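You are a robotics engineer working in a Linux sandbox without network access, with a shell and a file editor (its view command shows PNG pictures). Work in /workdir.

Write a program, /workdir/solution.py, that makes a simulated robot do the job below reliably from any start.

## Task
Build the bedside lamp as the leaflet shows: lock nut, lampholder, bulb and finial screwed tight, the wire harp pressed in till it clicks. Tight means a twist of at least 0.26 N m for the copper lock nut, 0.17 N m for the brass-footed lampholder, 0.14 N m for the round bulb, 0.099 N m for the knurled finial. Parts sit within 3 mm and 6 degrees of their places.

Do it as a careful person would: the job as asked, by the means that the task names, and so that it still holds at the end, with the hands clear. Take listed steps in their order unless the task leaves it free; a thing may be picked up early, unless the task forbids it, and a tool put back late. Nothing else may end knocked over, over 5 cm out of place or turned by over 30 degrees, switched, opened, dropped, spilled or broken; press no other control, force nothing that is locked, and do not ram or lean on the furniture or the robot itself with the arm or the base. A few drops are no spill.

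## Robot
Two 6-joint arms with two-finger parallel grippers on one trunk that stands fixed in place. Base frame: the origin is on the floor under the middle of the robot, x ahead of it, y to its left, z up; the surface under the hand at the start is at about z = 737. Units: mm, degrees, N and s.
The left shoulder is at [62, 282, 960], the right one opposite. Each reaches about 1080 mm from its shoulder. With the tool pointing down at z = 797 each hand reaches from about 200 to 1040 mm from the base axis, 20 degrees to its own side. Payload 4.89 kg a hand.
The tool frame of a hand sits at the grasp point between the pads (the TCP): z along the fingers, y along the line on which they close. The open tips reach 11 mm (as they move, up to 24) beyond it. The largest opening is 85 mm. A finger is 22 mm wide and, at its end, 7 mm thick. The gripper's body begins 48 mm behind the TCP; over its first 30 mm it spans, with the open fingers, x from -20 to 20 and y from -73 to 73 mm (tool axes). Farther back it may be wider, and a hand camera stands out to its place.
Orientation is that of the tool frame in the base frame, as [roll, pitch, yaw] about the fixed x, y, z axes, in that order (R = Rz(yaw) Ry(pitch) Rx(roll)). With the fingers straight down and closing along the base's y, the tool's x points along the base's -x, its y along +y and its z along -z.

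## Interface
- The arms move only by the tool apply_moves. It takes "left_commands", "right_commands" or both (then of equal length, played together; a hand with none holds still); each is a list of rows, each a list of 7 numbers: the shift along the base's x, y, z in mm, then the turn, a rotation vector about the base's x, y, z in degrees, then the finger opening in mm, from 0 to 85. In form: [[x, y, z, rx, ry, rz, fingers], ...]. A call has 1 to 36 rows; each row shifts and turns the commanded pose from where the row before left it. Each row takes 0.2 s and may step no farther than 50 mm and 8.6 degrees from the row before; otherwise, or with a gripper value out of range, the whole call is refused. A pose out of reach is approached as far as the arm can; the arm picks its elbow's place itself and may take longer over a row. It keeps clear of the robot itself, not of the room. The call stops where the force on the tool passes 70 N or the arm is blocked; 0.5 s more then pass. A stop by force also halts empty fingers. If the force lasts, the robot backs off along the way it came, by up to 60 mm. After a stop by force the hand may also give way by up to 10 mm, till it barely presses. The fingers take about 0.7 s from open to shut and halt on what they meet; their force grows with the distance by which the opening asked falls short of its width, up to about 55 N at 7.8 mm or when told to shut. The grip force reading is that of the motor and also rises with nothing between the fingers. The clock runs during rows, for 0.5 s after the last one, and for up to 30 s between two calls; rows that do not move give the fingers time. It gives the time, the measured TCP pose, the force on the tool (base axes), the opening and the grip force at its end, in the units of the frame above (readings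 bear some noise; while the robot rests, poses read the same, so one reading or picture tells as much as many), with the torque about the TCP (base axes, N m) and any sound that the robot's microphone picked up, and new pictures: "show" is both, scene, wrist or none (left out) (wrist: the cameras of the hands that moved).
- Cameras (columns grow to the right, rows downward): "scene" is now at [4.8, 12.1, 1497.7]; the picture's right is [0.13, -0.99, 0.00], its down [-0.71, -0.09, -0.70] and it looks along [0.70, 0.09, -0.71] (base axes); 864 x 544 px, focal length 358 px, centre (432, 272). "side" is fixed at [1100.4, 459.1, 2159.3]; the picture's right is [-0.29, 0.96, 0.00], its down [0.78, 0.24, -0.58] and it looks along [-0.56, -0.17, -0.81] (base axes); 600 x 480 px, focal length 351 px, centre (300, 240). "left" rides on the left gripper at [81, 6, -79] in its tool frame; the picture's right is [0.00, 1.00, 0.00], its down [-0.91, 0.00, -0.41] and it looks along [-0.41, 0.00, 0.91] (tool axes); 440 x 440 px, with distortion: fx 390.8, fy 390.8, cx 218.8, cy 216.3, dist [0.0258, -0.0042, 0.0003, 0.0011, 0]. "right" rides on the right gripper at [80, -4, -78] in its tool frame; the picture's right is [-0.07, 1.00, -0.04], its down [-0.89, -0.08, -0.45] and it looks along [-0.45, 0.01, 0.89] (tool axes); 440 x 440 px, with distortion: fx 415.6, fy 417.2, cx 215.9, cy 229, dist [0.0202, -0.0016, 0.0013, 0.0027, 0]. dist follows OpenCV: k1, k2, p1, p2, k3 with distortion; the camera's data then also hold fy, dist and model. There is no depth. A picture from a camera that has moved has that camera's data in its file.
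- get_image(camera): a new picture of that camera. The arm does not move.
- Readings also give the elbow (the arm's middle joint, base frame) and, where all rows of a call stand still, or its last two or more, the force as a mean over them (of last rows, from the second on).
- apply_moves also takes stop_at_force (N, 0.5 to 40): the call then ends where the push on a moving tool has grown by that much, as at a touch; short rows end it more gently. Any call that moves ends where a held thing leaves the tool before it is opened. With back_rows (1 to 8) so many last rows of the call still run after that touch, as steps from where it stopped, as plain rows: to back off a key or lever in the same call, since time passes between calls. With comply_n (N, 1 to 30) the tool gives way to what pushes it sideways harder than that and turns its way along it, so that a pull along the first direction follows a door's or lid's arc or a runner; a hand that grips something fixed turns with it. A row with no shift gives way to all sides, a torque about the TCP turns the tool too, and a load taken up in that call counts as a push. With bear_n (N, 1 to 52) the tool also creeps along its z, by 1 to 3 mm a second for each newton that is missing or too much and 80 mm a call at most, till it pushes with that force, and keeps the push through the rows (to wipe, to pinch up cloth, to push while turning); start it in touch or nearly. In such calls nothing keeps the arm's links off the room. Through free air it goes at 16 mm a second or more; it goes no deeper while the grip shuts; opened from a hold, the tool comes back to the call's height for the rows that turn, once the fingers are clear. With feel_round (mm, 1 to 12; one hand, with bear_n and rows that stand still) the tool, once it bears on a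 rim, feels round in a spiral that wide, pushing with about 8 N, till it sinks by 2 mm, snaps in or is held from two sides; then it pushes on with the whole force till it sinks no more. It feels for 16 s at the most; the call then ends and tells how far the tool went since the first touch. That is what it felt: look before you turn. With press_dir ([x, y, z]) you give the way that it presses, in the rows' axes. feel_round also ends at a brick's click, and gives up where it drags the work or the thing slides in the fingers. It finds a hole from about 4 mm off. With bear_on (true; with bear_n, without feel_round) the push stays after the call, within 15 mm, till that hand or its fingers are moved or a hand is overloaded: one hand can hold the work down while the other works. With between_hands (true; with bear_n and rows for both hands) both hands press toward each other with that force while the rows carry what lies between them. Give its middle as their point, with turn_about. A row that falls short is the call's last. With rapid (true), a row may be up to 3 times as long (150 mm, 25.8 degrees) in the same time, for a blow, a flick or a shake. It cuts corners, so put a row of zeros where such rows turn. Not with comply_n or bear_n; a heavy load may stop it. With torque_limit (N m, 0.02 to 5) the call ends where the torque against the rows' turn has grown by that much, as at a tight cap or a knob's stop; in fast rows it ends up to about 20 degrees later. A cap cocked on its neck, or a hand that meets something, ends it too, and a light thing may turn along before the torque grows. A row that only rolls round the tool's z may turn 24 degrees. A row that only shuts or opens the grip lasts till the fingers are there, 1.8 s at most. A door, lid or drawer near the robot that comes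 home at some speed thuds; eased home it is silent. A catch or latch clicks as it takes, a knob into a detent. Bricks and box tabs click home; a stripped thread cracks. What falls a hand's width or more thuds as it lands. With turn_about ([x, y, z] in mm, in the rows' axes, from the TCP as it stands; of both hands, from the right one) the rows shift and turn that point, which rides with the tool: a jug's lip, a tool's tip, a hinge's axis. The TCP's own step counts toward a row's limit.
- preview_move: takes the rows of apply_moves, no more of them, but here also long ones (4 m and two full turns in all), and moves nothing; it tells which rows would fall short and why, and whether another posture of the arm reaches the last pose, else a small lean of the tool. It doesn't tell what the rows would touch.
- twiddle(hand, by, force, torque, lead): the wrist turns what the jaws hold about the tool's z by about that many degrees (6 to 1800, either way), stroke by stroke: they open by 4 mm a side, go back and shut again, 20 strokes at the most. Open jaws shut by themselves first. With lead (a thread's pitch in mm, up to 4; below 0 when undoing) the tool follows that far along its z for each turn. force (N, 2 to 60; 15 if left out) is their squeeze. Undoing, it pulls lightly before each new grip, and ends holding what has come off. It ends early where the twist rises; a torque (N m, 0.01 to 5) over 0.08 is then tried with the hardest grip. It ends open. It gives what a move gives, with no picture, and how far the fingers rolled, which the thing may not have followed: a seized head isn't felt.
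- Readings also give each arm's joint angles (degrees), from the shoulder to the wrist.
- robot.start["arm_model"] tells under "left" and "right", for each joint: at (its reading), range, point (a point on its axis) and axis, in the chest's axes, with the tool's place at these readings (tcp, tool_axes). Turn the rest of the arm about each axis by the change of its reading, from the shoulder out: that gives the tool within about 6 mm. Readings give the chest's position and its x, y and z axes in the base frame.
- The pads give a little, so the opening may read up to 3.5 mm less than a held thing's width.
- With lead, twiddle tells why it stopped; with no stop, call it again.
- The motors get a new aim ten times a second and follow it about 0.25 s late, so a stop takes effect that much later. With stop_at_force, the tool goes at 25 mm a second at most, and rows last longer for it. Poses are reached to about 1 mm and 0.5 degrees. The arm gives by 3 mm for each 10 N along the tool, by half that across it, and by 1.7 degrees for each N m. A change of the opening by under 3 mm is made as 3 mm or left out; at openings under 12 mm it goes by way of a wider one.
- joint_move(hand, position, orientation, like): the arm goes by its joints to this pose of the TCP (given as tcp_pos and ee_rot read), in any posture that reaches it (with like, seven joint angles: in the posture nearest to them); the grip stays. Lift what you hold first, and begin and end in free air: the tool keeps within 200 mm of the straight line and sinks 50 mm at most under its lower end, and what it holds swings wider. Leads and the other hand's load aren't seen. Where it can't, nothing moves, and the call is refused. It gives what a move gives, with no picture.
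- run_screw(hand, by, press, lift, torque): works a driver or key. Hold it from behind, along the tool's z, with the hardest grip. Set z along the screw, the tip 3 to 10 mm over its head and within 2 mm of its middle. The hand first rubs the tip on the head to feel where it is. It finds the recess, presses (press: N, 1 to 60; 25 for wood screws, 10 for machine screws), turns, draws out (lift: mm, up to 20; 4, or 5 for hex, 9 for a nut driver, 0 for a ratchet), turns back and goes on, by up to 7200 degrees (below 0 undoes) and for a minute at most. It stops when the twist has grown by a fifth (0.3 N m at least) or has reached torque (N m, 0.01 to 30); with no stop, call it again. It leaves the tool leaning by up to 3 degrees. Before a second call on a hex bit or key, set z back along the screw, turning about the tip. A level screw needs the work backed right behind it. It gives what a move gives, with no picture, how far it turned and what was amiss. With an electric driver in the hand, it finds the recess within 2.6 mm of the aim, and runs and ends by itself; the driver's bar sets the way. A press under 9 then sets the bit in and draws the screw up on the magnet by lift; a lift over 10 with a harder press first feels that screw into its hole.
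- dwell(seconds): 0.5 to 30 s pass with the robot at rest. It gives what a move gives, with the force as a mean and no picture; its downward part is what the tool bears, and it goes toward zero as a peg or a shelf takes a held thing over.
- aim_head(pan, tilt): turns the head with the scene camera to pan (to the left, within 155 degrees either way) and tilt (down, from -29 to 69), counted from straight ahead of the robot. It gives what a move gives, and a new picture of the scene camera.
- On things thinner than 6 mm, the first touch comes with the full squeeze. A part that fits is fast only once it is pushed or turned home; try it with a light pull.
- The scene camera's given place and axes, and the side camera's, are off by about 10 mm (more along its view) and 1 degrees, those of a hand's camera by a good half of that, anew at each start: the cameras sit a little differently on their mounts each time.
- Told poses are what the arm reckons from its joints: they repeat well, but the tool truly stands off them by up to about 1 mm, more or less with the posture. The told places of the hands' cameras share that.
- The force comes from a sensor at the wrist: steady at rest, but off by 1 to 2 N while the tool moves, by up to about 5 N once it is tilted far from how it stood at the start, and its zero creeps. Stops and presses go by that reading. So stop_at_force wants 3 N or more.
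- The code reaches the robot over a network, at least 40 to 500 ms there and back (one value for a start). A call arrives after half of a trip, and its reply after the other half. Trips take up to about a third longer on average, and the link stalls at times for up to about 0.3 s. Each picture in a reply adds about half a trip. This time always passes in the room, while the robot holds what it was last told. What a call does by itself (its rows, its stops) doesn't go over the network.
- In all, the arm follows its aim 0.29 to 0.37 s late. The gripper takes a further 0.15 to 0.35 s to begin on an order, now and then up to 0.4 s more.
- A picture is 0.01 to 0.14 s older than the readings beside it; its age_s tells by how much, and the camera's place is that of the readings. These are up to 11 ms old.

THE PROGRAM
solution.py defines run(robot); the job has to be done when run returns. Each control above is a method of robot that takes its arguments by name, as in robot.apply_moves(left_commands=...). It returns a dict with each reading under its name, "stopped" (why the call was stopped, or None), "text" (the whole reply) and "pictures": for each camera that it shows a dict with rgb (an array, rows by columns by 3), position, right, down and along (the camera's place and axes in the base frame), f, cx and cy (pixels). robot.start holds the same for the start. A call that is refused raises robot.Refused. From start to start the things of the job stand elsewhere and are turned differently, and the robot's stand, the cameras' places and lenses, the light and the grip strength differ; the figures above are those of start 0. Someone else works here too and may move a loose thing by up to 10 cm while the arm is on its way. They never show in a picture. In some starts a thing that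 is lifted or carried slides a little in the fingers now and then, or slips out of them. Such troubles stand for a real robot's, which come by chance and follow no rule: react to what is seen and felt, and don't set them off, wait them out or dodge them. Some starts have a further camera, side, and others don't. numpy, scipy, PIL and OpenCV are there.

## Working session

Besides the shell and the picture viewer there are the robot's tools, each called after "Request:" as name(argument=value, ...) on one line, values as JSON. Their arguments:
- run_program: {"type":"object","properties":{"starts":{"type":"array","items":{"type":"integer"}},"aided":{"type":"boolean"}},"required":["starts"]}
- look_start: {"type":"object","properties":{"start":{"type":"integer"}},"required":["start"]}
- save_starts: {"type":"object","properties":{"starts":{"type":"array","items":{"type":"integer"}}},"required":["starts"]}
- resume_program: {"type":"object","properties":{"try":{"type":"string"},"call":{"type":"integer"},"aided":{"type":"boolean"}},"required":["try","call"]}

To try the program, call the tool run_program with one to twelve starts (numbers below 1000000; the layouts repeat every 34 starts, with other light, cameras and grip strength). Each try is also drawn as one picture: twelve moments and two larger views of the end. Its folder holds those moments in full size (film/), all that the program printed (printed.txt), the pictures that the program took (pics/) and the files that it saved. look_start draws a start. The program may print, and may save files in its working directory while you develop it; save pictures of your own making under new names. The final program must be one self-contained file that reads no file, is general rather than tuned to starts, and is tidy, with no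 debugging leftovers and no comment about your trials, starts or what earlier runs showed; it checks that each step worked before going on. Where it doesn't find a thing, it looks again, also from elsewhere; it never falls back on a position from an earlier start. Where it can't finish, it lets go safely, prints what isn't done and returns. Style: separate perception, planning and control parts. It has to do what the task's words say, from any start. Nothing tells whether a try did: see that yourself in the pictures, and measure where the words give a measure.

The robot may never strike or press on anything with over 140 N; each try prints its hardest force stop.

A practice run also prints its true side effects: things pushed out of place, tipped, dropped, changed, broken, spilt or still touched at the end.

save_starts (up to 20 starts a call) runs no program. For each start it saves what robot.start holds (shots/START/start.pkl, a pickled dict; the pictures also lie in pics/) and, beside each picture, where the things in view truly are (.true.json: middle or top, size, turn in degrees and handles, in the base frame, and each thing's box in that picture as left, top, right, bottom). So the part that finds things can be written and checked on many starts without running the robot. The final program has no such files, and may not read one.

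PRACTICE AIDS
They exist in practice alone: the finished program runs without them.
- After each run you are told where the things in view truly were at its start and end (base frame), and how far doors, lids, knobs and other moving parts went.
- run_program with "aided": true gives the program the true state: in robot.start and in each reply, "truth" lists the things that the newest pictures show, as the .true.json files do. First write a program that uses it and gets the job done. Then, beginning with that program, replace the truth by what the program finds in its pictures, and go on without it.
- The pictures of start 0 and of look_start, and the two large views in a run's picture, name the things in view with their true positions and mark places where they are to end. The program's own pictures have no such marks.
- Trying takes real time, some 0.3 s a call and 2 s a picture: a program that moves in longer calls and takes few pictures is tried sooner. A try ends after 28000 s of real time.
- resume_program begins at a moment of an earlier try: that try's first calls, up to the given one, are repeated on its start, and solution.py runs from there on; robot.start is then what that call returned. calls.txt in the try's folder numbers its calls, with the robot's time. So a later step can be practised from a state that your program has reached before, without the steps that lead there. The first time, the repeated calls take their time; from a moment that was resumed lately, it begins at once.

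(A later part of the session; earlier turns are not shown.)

View /workdir/dev/v.png

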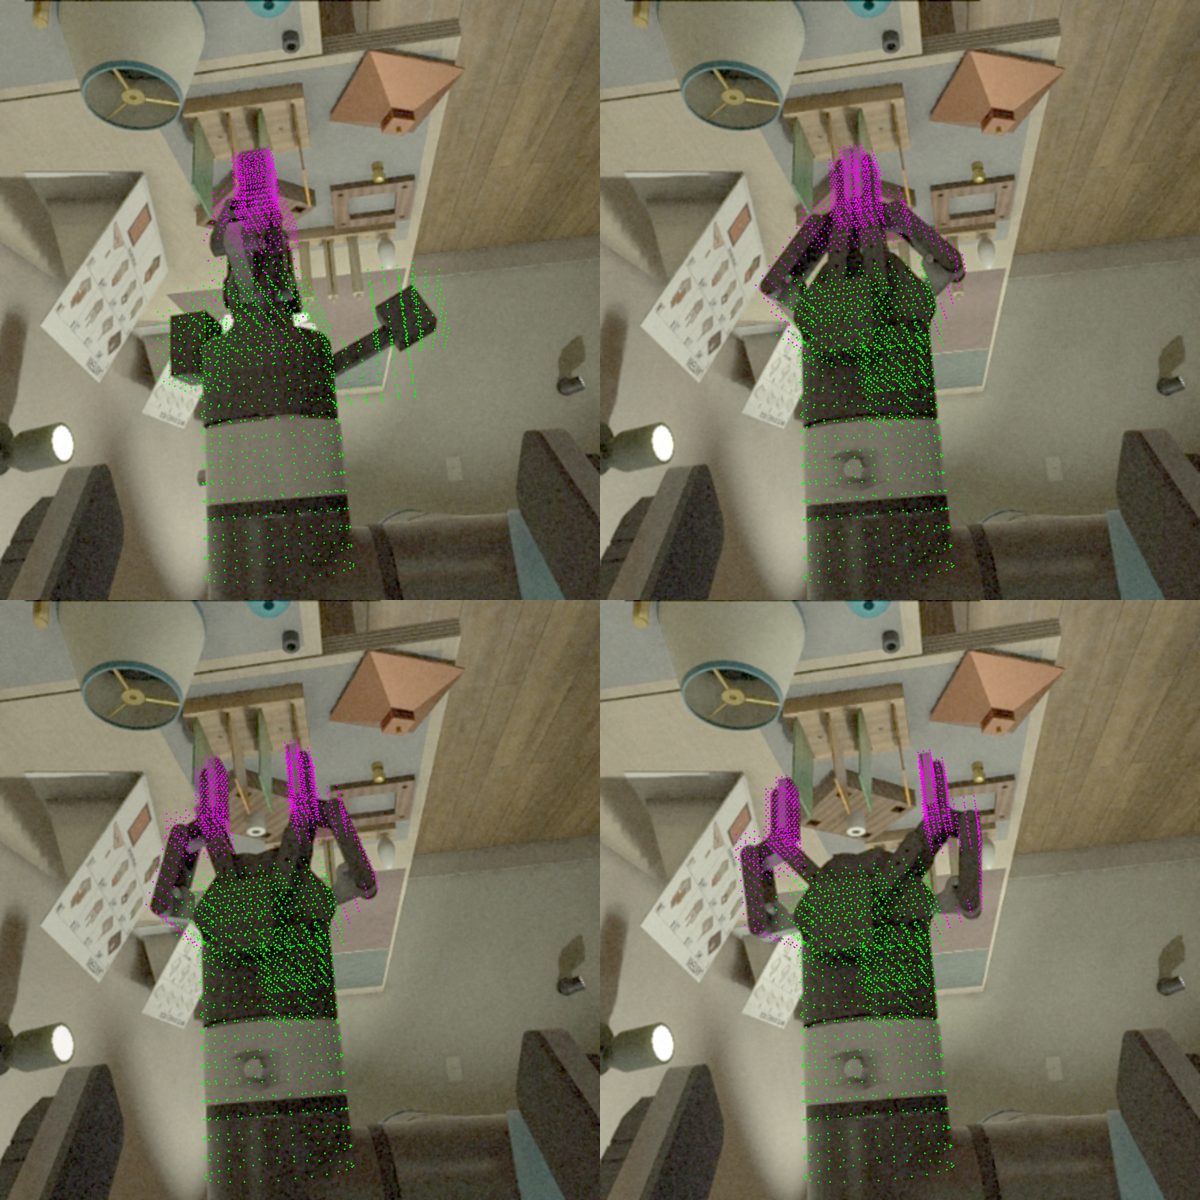

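```bash
cd /workdir
df -h . | tail -1; du -sh runs; ls runs | tr '\n' ' '; for r in 010 011 012; do echo == $r; cut -c1-170 runs/${r}_start0/printed.txt | tail -32; done; cat runs/016_start5/pics/$(ls runs/016_start5/pics | grep json | tail -1); tail -3 runs/016_start5/calls.txt | cut -c1-200
```

```text
/dev/vda        252G  2.2G   79G   3% /
557M	runs
002_start1 004_start0 005_start0 006_start0 007_start0 008_start0 009_start0 010_start0 011_start0 012_start0 013_start0 014_start0 015_start1 015_start2 015_start3 015_start4 016_start10 016_start11 016_start12 016_start13 016_start14 016_start15 016_start16 016_start5 016_start6 016_start7 016_start8 016_start9 == 010
q6 -114.0 t 581.6 left want None at [770.5, 30.2, 1011.3] [-180.0, -0.2, -85.1] F [-0.3, -1.5, 1.6] T [0.22, -0.04, 0.02] w 45.6 16.1
q6 -112.0 t 582.5 left want None at [770.5, 30.2, 1011.3] [180.0, -0.2, -87.2] F [-0.7, -0.8, 1.7] T [0.11, -0.12, 0.02] w 45.6 16.0
q6 -110.0 t 583.4 left want None at [770.5, 30.2, 1011.3] [-180.0, -0.2, -89.2] F [-0.6, -1.4, 1.0] T [0.18, -0.11, 0.0] w 45.6 15.9
q6 -107.9 t 584.3 left want None at [770.5, 30.2, 1011.3] [-180.0, -0.2, -91.3] F [-0.8, -1.2, 0.6] T [0.17, -0.13, 0.02] w 45.6 15.9
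q6 -105.8 t 585.1 left want None at [770.6, 30.2, 1011.3] [-180.0, -0.2, -93.4] F [0.3, -1.5, 0.4] T [0.21, 0.05, 0.0] w 45.6 15.9
([770.0, 29.0, 986.0], 25.0, 0, [950.0, 1022.0]) ([770.0, 29.0, 835.0], 71.0, 0, [737.0, 932.0])
q6 -136.0 t 586.7 left want None at [770.4, 30.2, 1011.5] [180.0, -0.2, -63.2] F [0.7, -1.5, 0.9] T [0.21, 0.14, -0.03] w 45.6 16.1
twiddle {'hand': 'left', 'by': 90, 'force': 15, 'torque': 0.18, 'lead': 2.8}
t 594.7 left want None at [770.8, 29.9, 1010.8] [-179.9, -0.2, -153.2] F [0.6, -0.7, 0.5] T [0.09, 0.11, -0.01] w 65.1 0.1
   >> fingers rolled: 90.0 | strokes: 2
([770.0, 29.0, 986.0], -34.0, 0, [949.0, 1022.0]) ([770.0, 29.0, 835.0], 71.0, 0, [737.0, 932.0])
t 595.9 left want [ 770.8   29.9 1010.8] at [770.8, 29.9, 1010.8] [-179.9, -0.2, -153.2] F [0.5, -0.4, 0.2] T [0.06, 0.1, -0.01] w 60.1 0.2
t 597.0 left want [ 770.3   29.7 1080. ] at [770.0, 29.9, 1079.1] [-179.8, 0.0, -153.2] F [-0.1, -1.0, 0.6] T [0.14, -0.03, -0.02] w 60.1 0.1
t 600.3 left want [ 550.  480. 1080.] at [549.7, 480.1, 1079.2] [-179.7, 0.1, -179.9] F [-0.1, -0.8, 0.4] T [0.1, -0.02, -0.03] w 60.1 0.4
== harp
t 603.2 right want [ 871.2 -152.2  944.2] at [871.1, -151.4, 944.6] [179.9, 24.7, -94.8] F [-0.3, 2.5, -1.4] T [-0.25, -0.05, -0.03] w 40.0 0.1
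t 605.2 right want [ 871.2 -152.2  884.2] at [871.4, -152.0, 884.0] [-180.0, 24.8, -94.8] F [-0.1, 2.1, -0.9] T [-0.21, -0.02, 0.0] w 40.0 0.1
t 606.7 right want [ 871.2 -152.2  884.2] at [871.4, -152.0, 884.1] [-180.0, 24.8, -94.8] F [0.0, 2.1, -0.7] T [-0.22, 0.0, 0.0] w 18.3 55.0
([871.0, -143.0, 811.0], -95.0, 1, [741.0, 880.0])
t 609.4 right want [ 871.2 -152.2  924.2] at [871.3, -152.0, 924.3] [-180.0, 24.8, -94.8] F [-0.7, 2.0, -2.3] T [-0.15, -0.09, -0.08] w 18.3 55.3
([871.0, -143.0, 851.0], -95.0, 1, [782.0, 921.0])
t 611.0 right want [ 771.2 -152.2 1034.2] at [770.4, -152.3, 1034.0] [179.9, 24.8, -94.9] F [-0.1, 1.5, -1.7] T [-0.13, 0.0, -0.02] w 18.3 54.7
t 615.5 right want [ 722.   -86.2 1102.9] at [721.9, -86.2, 1103.2] [179.9, 24.8, 154.0] F [-1.8, 1.0, 0.5] T [-0.11, -0.19, -0.01] w 18.3 54.7
Traceback (most recent call last):
  File "solution.py", line 182, in run
    b.jgo(h,np.r_[rod+[-40,-120],960]+off,R); b.go(h,np.r_[rod-90*ax(sy+90),1035]+off); b.go(h,np.r_[rod,1035]+off); b.tr(h,'high'); print(tp(T[n]))
                                                           ~~~^~~~~~~~~~~~~
ValueError: operands could not be broadcast together with shapes (2,) (3,) 
== 011
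q6 -19.6 t 604.4 left want None at [770.9, 29.8, 1010.7] [180.0, -0.2, -179.6] F [0.5, -0.8, 0.4] T [0.09, 0.08, 0.16] w 45.6 16.1
q6 -17.1 t 605.3 left want None at [770.8, 29.9, 1010.7] [-180.0, -0.2, 177.9] F [0.1, -1.9, 0.9] T [0.23, -0.01, 0.55] w 45.6 16.4
([770.0, 30.0, 985.0], -63.0, 0, [949.0, 1021.0]) ([770.0, 30.0, 835.0], 71.0, 0, [737.0, 932.0])
q6 -45.8 t 606.8 left want None at [770.8, 30.0, 1011.0] [180.0, -0.1, -153.4] F [-0.7, -0.4, 0.3] T [0.08, -0.08, -0.04] w 45.6 16.1
twiddle {'hand': 'left', 'by': 90, 'force': 15, 'torque': 0.18, 'lead': 2.8}
t 620.6 left want None at [770.7, 30.1, 1011.3] [-180.0, -0.2, 176.5] F [-0.2, -1.1, 0.2] T [0.15, -0.03, -0.01] w 66.0 0.0
   >> fingers rolled: 18.0 | strokes: 2 | stopped: the twist at the wrist rose to the torque asked for
([770.0, 30.0, 985.0], -66.0, 0, [949.0, 1021.0]) ([770.0, 30.0, 835.0], 64.0, 0, [737.0, 932.0])
t 621.7 left want [ 770.7   30.1 1011.3] at [770.8, 30.1, 1011.3] [-180.0, -0.2, 176.5] F [-0.3, -1.4, 0.4] T [0.2, -0.05, -0.01] w 60.1 0.0
t 622.8 left want [ 770.3   29.7 1080. ] at [770.6, 30.0, 1079.8] [-180.0, -0.1, 176.5] F [0.1, -0.7, 0.6] T [0.09, 0.02, -0.02] w 60.1 0.1
t 626.2 left want [ 550.  480. 1080.] at [550.0, 479.4, 1079.7] [179.9, 0.0, -180.0] F [0.0, -0.5, 0.9] T [0.08, -0.03, -0.02] w 60.1 0.1
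== harp
t 629.4 right want [ 871.2 -152.2  944.2] at [870.7, -152.0, 944.0] [180.0, 25.0, -94.9] F [-0.9, 2.2, -0.6] T [-0.25, -0.11, -0.05] w 40.0 0.0
t 631.3 right want [ 871.2 -152.2  884.2] at [870.8, -152.0, 884.5] [180.0, 25.1, -95.0] F [-1.0, 2.2, -0.7] T [-0.25, -0.13, -0.05] w 40.0 0.0
t 632.8 right want [ 871.2 -152.2  884.2] at [870.7, -152.1, 884.7] [180.0, 25.1, -95.0] F [-0.8, 2.2, -0.6] T [-0.23, -0.1, -0.04] w 18.3 55.0
([871.0, -143.0, 811.0], -95.0, 1, [741.0, 880.0])
t 635.6 right want [ 871.2 -152.2  924.2] at [871.4, -152.5, 924.5] [180.0, 25.0, -94.9] F [-1.0, 1.8, -2.2] T [-0.14, -0.13, -0.09] w 18.3 54.4
([872.0, -143.0, 851.0], -95.0, 1, [781.0, 920.0])
t 637.2 right want [ 771.2 -152.2 1034.2] at [770.8, -152.7, 1033.5] [179.9, 25.0, -95.0] F [0.1, 1.5, -2.1] T [-0.09, 0.01, 0.0] w 18.3 54.5
t 641.9 right want [ 722.5  -85.3 1102.9] at [722.7, -85.4, 1102.8] [-179.9, 25.0, 147.0] F [-1.5, 0.3, 0.3] T [-0.02, -0.18, 0.03] w 18.3 55.1
t 643.2 right want [ 713.5  -40.7 1177.9] at [713.4, -41.2, 1178.1] [-179.8, 24.9, 147.1] F [-1.8, 0.6, -0.7] T [-0.12, -0.26, 0.01] w 18.3 55.2
t 644.5 right want [ 762.5   34.7 1177.9] at [762.0, 34.9, 1178.2] [-179.8, 25.0, 147.1] F [-2.1, 0.3, -0.1] T [-0.04, -0.27, 0.05] w 18.3 54.6
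([770.0, 30.0, 1104.0], 147.0, 0, [1034.0, 1173.0])
t 647.6 right want [ 762.5   34.7 1066.9] at [762.1, 34.0, 1067.3] [-179.9, 25.0, 147.0] F [-1.0, 1.1, 0.3] T [-0.12, -0.11, -0.02] w 18.3 54.7
([770.0, 29.0, 993.0], 147.0, 1, [924.0, 1063.0]) ([770.0, 30.0, 912.0], -33.0, 0, [903.0, 920.0])
t 650.8 left want [ 774.   101.  1027.8] at [775.3, 103.1, 1030.1] [-179.9, 31.2, 86.9] F [1.6, 7.9, 4.5] T [-0.79, 0.21, -0.08] w 60.1 0.1
t 651.9 left want [ 774.   101.  1027.8] at [775.0, 103.1, 1029.9] [180.0, 31.5, 86.9] F [1.1, 7.2, 4.9] T [-0.66, 0.18, -0.1] w 60.1 0.1
t 652.9 right want [ 763.1   36.1 1065.9] at [763.6, 32.5, 1064.5] [179.6, 24.6, 146.8] F [-3.5, -9.4, -3.7] T [0.3, -0.3, 0.08] w 18.3 54.6
t 654.6 right want [ 763.1   36.1 1042.9] at [763.9, 32.8, 1063.2] [179.5, 24.9, 146.7] F [-1.2, 0.5, 0.1] T [-0.2, -0.12, -0.02] w 18.3 54.0
   >> stopped in row 6 (right hand): the force on the tool changed by as much as was asked (hand on the other arm); the commanded pose now lies on the row's line, as far 
bottom 920.3328289189953
([772.0, 29.0, 989.0], 147.0, 1, [920.0, 1059.0])
== 012
([772.0, 28.0, 1004.0], -33.0, 4, [950.0, 1058.0])
t 692.7 left want [ 785.2   20.8 1067.7] at [785.0, 20.6, 1068.9] [-179.8, 20.0, 147.3] F [0.6, -1.5, 3.0] T [0.19, 0.1, 0.04] w 4.0 50.9
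t 694.1 left want [ 785.2   20.8 1047.7] at [784.8, 20.7, 1068.9] [-179.7, 20.0, 147.3] F [0.4, -1.1, 1.8] T [0.15, 0.11, 0.02] w 4.0 51.6
   >> stopped in row 4 (left hand): the force on the tool changed by as much as was asked; the commanded pose now lies on the row's line, as far along as the tool got
hub 1051.21302019132
([769.0, 30.0, 1003.0], -33.0, 3, [949.0, 1057.0])
t 695.4 left want [ 784.8   20.7 1068.9] at [784.7, 20.7, 1068.9] [-179.7, 20.0, 147.3] F [0.7, -0.9, 0.8] T [0.12, 0.12, 0.03] w 20.1 0.2
t 696.5 left want [ 784.8   20.7 1118.9] at [784.8, 20.9, 1118.8] [-179.7, 19.9, 147.3] F [0.2, -1.9, -0.5] T [0.2, 0.01, 0.06] w 20.1 0.1
([770.0, 30.0, 1003.0], -33.0, 5, [948.0, 1059.0])
t 700.1 left want [ 550.  480. 1120.] at [549.9, 479.8, 1120.1] [179.6, 0.2, 180.0] F [-0.2, -1.0, 0.8] T [0.14, -0.04, 0.0] w 20.1 0.0
== finial
t 704.2 right want [ 810.  -209.9  957.8] at [810.9, -209.2, 958.1] [179.8, 32.1, 90.2] F [-1.0, -0.3, 1.0] T [0.11, -0.14, 0.09] w 31.6 0.1
t 706.9 right want [ 810.  -209.9  769.8] at [810.4, -209.2, 770.6] [179.8, 32.0, 90.2] F [-1.5, -1.7, 0.5] T [0.24, -0.17, 0.12] w 31.6 0.0
t 708.9 right want [ 810.  -209.9  757.8] at [810.4, -209.2, 762.8] [179.9, 32.0, 90.3] F [-1.0, -0.8, 1.8] T [0.2, -0.11, 0.07] w 31.6 0.4
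   >> stopped in row 6 (right hand): the force on the tool changed by as much as was asked; the commanded pose now lies on the row's line, as far along as the tool got
t 710.4 right want [ 810.4 -209.2  762.8] at [810.3, -208.7, 763.3] [180.0, 32.0, 90.3] F [-2.4, -1.0, 2.7] T [0.19, -0.14, 0.1] w 18.9 54.8
t 712.9 right want [ 750.  -209.9 1087.8] at [749.9, -209.4, 1087.3] [179.9, 32.0, 90.3] F [-1.7, -0.8, -0.5] T [0.08, -0.21, 0.12] w 18.9 55.0
t 716.8 right want [ 690.7 -111.  1102.3] at [690.3, -110.7, 1102.4] [-179.3, -68.0, 49.3] F [-2.1, 3.1, -0.9] T [-0.12, -0.18, -0.5] w 18.9 54.5
t 718.3 right want [ 760.7   19.  1087.3] at [759.9, 19.3, 1086.6] [-179.3, -67.8, 49.3] F [-2.3, 2.9, -1.3] T [-0.09, -0.19, -0.47] w 18.9 54.8
t 719.4 right want [ 760.7   19.  1067.3] at [760.7, 19.2, 1067.0] [-179.3, -67.9, 49.3] F [-1.7, 3.0, -0.5] T [-0.15, -0.12, -0.42] w 18.9 54.7
([773.0, 34.0, 1064.0], 141.0, 4, [1049.0, 1078.0])
t 720.4 right want [ 757.7   15.  1066.3] at [757.7, 15.8, 1066.5] [-179.3, -67.9, 49.3] F [-2.2, 3.8, 0.8] T [-0.09, -0.23, -0.56] w 18.9 54.6
t 721.8 right want [ 757.7   15.  1053.3] at [757.3, 15.3, 1066.4] [-179.3, -67.9, 49.2] F [-1.9, 4.3, 0.8] T [-0.16, -0.17, -0.57] w 18.9 54.0
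   >> stopped in row 4 (right hand): the force on the tool changed by as much as was asked; the commanded pose now lies on the row's line, as far along as the tool got
bottom 1048.1145257197127
([770.0, 29.0, 1063.0], 141.0, 4, [1049.0, 1078.0])
t 723.6 right want [ 757.3   15.3 1066.4] at [758.2, 15.1, 1066.3] [-179.3, -67.9, 49.2] F [-1.8, 3.7, -0.3] T [-0.2, -0.12, -0.5] w 32.5 0.1
t 724.7 right want [ 727.5  -20.2 1085.1] at [728.0, -20.4, 1084.3] [-179.3, -67.9, 49.2] F [-1.3, 3.4, -1.3] T [-0.07, -0.16, -0.44] w 32.5 0.1
   >> heard: thud
([985.0, -50.0, 747.0], 20.0, 124, [731.0, 763.0])
t 726.7 right want [ 600. -200. 1120.] at [600.0, -200.4, 1119.6] [-179.2, -68.2, 49.1] F [-2.4, 3.5, -1.2] T [-0.09, -0.21, -0.55] w 32.5 0.0
t 731.8 right want [ 550. -350. 1080.] at [549.9, -350.1, 1079.9] [179.9, 0.1, 179.9] F [-0.8, 0.9, -0.8] T [-0.12, -0.11, 0.01] w 32.5 0.0
{"position": [-131.2, 78.1, 1614.3], "right": [0.8657, 0.5006, 0.0], "down": [-0.1706, 0.295, -0.9401], "along": [-0.4707, 0.8138, 0.3408], "f": 400.2, "cx": 432.0, "cy": 272.0, "age_s": 0.034}37 46.0 s apply_moves
38 46.1 s get_image
39 48.8 s aim_head
```

```bash
cd /workdir && grep -m1 "stopped in row" runs/012_start0/printed.txt; sed 's/want [^]]*\] //;s/want None //' runs/012_start0/printed.txt | cut -c1-150 | head -36; echo; grep -m2 -A1 "torque grew" runs/008_start0/printed.txt | cut -c1-330; echo; sed -n '/def stroke/,$p;/def roll/,/^$/p' dev/base0.py | head -40; grep -o "q6.*" runs/011_start0/printed.txt | awk '{print $2, $(NF-3)}' | tail -24 | tr '\n' ';'
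```

```text
   >> heard: snap | stopped in row 20 (right hand): the force on the tool changed by as much as was asked; the commanded pose now lies on the row's line, as far along as the tool got
t 648.7 right at [762.9, 35.3, 1065.7] [-179.8, 24.9, 147.1] F [-1.7, 0.3, 0.4] T [-0.02, -0.18, 0.06] w 18.3 54.5
t 653.2 right at [762.3, 34.6, 1049.8] [-179.6, 25.0, 147.1] F [-1.9, 0.7, -1.0] T [-0.4, 0.0, -0.01] w 18.3 55.2
   >> heard: snap | stopped in row 20 (right hand): the force on the tool changed by as much as was asked; the commanded pose now lies on the row's li
bottom 906.9328289189953
([770.0, 30.0, 976.0], 147.0, 0, [907.0, 1045.0])
t 654.2 right at [762.6, 35.0, 1049.8] [-179.5, 25.0, 147.2] F [-2.9, -0.5, 1.0] T [-0.42, 0.13, 0.01] w 18.3 54.6
t 655.1 right at [762.6, 34.9, 1049.8] [-179.5, 25.0, 147.2] F [-3.1, 0.5, 5.0] T [-0.5, 0.17, -0.02] w 18.3 55.6
t 656.0 right at [762.6, 34.9, 1049.8] [-179.6, 25.0, 147.1] F [-3.7, 0.5, 6.8] T [-0.48, 0.11, 0.01] w 18.3 54.7
t 656.9 right at [762.5, 34.9, 1049.8] [-179.6, 25.1, 147.1] F [-3.5, 0.4, 9.9] T [-0.53, 0.17, 0.0] w 18.3 55.0
t 657.8 right at [762.5, 34.9, 1049.8] [-179.7, 25.1, 147.1] F [-3.3, 0.1, 11.4] T [-0.51, 0.17, 0.0] w 18.3 54.7
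t 658.6 right at [762.4, 35.0, 1049.7] [-179.7, 25.2, 147.1] F [-3.6, -0.1, 14.7] T [-0.54, 0.15, 0.02] w 18.3 54.7
t 659.5 right at [762.4, 35.0, 1049.7] [-179.7, 25.3, 147.1] F [-3.1, 0.0, 16.2] T [-0.59, 0.17, -0.02] w 18.3 54.4
t 660.4 right at [762.3, 35.0, 1049.7] [-179.8, 25.4, 147.0] F [-3.0, -0.4, 19.4] T [-0.58, 0.15, 0.01] w 18.3 54.9
t 661.3 right at [762.3, 35.0, 1049.7] [-179.8, 25.5, 147.0] F [-2.9, 0.1, 21.2] T [-0.66, 0.13, -0.02] w 18.3 54.9
t 662.2 right at [762.2, 35.0, 1049.7] [-179.9, 25.6, 147.0] F [-2.7, -0.3, 24.7] T [-0.65, 0.13, 0.0] w 18.3 55.1
t 663.1 right at [762.2, 35.0, 1049.6] [-179.9, 25.7, 147.0] F [-2.3, -0.5, 26.3] T [-0.66, 0.13, 0.0] w 18.3 53.6
t 664.0 right at [762.1, 35.1, 1049.6] [-180.0, 25.8, 146.9] F [-2.2, -0.4, 29.8] T [-0.7, 0.12, 0.0] w 18.3 55.1
t 664.9 right at [762.5, 35.1, 1049.8] [-179.9, 25.5, 147.0] F [-1.4, -2.0, -0.9] T [-0.4, -0.29, 0.03] w 18.3 54.3
t 666.2 right at [762.6, 35.3, 1050.5] [180.0, 24.7, 147.0] F [-1.1, 1.2, 0.7] T [-0.15, -0.13, -0.02] w 40.3 0.1
t 667.1 right at [762.8, 35.1, 1090.4] [-179.9, 24.7, 147.0] F [-1.3, 1.3, 0.3] T [-0.16, -0.15, -0.04] w 40.3 0.0
([770.0, 30.0, 976.0], 147.0, 0, [907.0, 1045.0])
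t 670.1 right at [550.6, -349.9, 1080.7] [179.6, 0.2, -180.0] F [-0.5, 1.2, -0.6] T [-0.17, -0.06, 0.0] w 40.3 0.0
== shade
t 673.1 left at [700.1, 300.5, 1000.0] [-180.0, 0.1, 180.0] F [-0.7, -0.4, 0.8] T [0.04, -0.07, -0.03] w 23.9 0.2
t 674.9 left at [828.7, 305.7, 911.2] [180.0, 20.1, -150.9] F [-0.1, -0.5, 0.1] T [0.03, -0.02, 0.0] w 23.9 0.1
t 677.5 left at [828.8, 304.7, 866.3] [-179.9, 20.1, -150.9] F [0.1, -0.6, 0.2] T [0.06, 0.04, 0.04] w 23.9 0.0
t 679.2 left at [828.9, 304.7, 851.5] [-179.9, 20.1, -150.9] F [-1.2, -0.9, 0.2] T [0.09, -0.15, 0.01] w 23.9 0.1
t 680.7 left at [828.9, 304.7, 851.4] [-179.9, 20.1, -150.9] F [-1.4, -1.3, -0.1] T [0.17, -0.19, 0.02] w 4.0 50.8
([811.0, 295.0, 787.0], 29.0, 0, [737.0, 836.0])
t 682.5 left at [828.6, 304.7, 891.4] [-179.9, 20.1, -150.9] F [-0.5, -1.0, -0.7] T [0.14, -0.09, 0.0] w 4.0 50.5
([811.0, 295.0, 827.0], 29.0, 0, [777.0, 876.0])
t 684.8 left at [699.8, 299.8, 1174.2] [-179.9, 20.1, -150.9] F [0.1, -0.5, -0.6] T [0.06, 0.0, -0.01] w 4.0 50.5
t 688.7 left at [787.2, 18.3, 1172.2] [-179.7, 20.0, 147.3] F [-0.1, -1.3, 0.6] T [0.15, 0.03, 0.05] w 4.0 50.0
([772.0, 28.0, 1106.0], -33.0, 4, [1052.0, 1160.0])
t 691.7 left at [787.3, 18.6, 1069.6] [-179.7, 20.0, 147.3] F [-0.4, -1.2, -0.2] T [0.11, -0.04, 0.07] w 4.0 50.6
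([772.0, 28.0, 1004.0], -33.0, 4, [950.0, 1058.0])

   >> stopped in row 14 (left hand): the torque grew by the amount asked; the commanded pose is now the measured one
([770.0, 30.0, 918.0], 113.0, 0, [913.0, 923.0]) ([770.0, 30.0, 912.0], -11.0, 0, [903.0, 920.0]) ([770.0, 30.0, 835.0], 86.0, 0, [737.0, 932.0]) 3164.5610315799713

def roll(s,h,deg,dz=0,rate=23.5,pre=None,post=0,**kw):
    """deg>0: clockwise seen from above"""
    n=int(np.ceil(abs(deg)/rate)); rows=[]
    if pre is not None: s.grip[h]=pre; rows=[[0,0,0,0,0,0,float(pre)]]
    ax=s.cmd[h][1][:,2]
    rows+=[[*(ax*dz/n),*(ax*deg/n),s.grip[h]]]*n+[[0,0,0,0,0,0,s.grip[h]]]*post
    s.last=s.r.apply_moves(**{h+'_commands':np.array(rows).tolist()},**kw)
    p,R=s.cmd[h]; s.cmd[h]=(p+ax*dz,rot(ax,deg)@R)
    if s.last['stopped']: s.cmd[h]=s.pose(h)
    print('q6',q6(s,h),end=' '); s.say(h)
def screw(s,h,w,n,name,lead,lim):
    for i in range(n):
        s.roll(h,-165-q6(s,h),pre=w+6)
        s.roll(h,330,dz=lead*330/360,pre=w-4,torque_limit=lim)
        st=s.last['stopped']
        if i%2==0 or st: s.tr(h); print(tp(s.T[name]),tp(s.T['harp saddle']),tp(s.T['round lamp foot']),time.time()%10000)
        if st: break
B.roll=roll;B.screw=screw
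class Q:
    def __init__(s,r): s._r=r; s.start=r.start
    def __getattr__(s,k): return getattr(s._r,k)
    def apply_moves(s,**kw):
        for k in('left_commands','right_commands'):
            if k in kw:
                a=np.array(kw[k],float); c=np.round(np.cumsum(a[:,:6],0),1); a[:,:6]=np.diff(np.r_[np.zeros((1,6)),c],axis=0); kw[k]=np.round(a,1).tolist()
        return s._r.apply_moves(**kw)
def ax(a): return np.array([np.cos(np.radians(a)),np.sin(np.radians(a)),0])
def lying(b,h,n,c,topdir,up,w,gz,pt,yaw2,rod,top,depth,dz=8,g=0):
    T=b.T
    R=tool(topdir+180,pt); loc=np.array([0,0,tip(w)-dz]); p=c-R@loc
    b.jgo(h,p+[0,0,200],R,w+18); b.go(h,p+[0,0,8],step=20); b.go(h,p,stop_at_force=8); b.go(h,g=g)
    b.go(h,p+[0,0,250]); R2=tool(yaw2,90-pt-up)@rot(Z,180); off=Z*gz-R2@loc
    b.jgo(h,np.r_[rod+[-50,-100],top+60]+off,R2); b.go(h,np.r_[rod,top+25]+off); b.go(h,np.r_[rod,top+5]+off,step=10); b.tr(h,'over'); print(tp(T[n]))
    off[:2]-=np.array(T[n]['centre'][:2])-rod; off[2]-=T[n]['foot_top_z'][0]-top-5
    b.go(h,np.r_[rod,top+3]+off)
    b.go(h,np.r_[rod,top-depth]+off,step=1,stop_at_force=4); print('bottom',b.pose(h)[0][2]-off[2]); b.tr(h,'on'); print(tp(T[n]))
    b.go(h,g=w+16); b.go(h,b.cmd[h][0]-50*R2[:,2]); b.tr(h,'free'); print(tp(T[n]))
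def tighten(b,h,n,lim,g):
    b.go(h,g=g)
    for i in range(14):
-43.0 0.03];-40.4 0.04];-37.4 0.06];-34.2 0.09];-31.1 0.12];-28.5 0.14];-25.2 0.15];-22.5 0.16];-19.6 0.16];-17.1 0.55];-45.8 -0.04];
```

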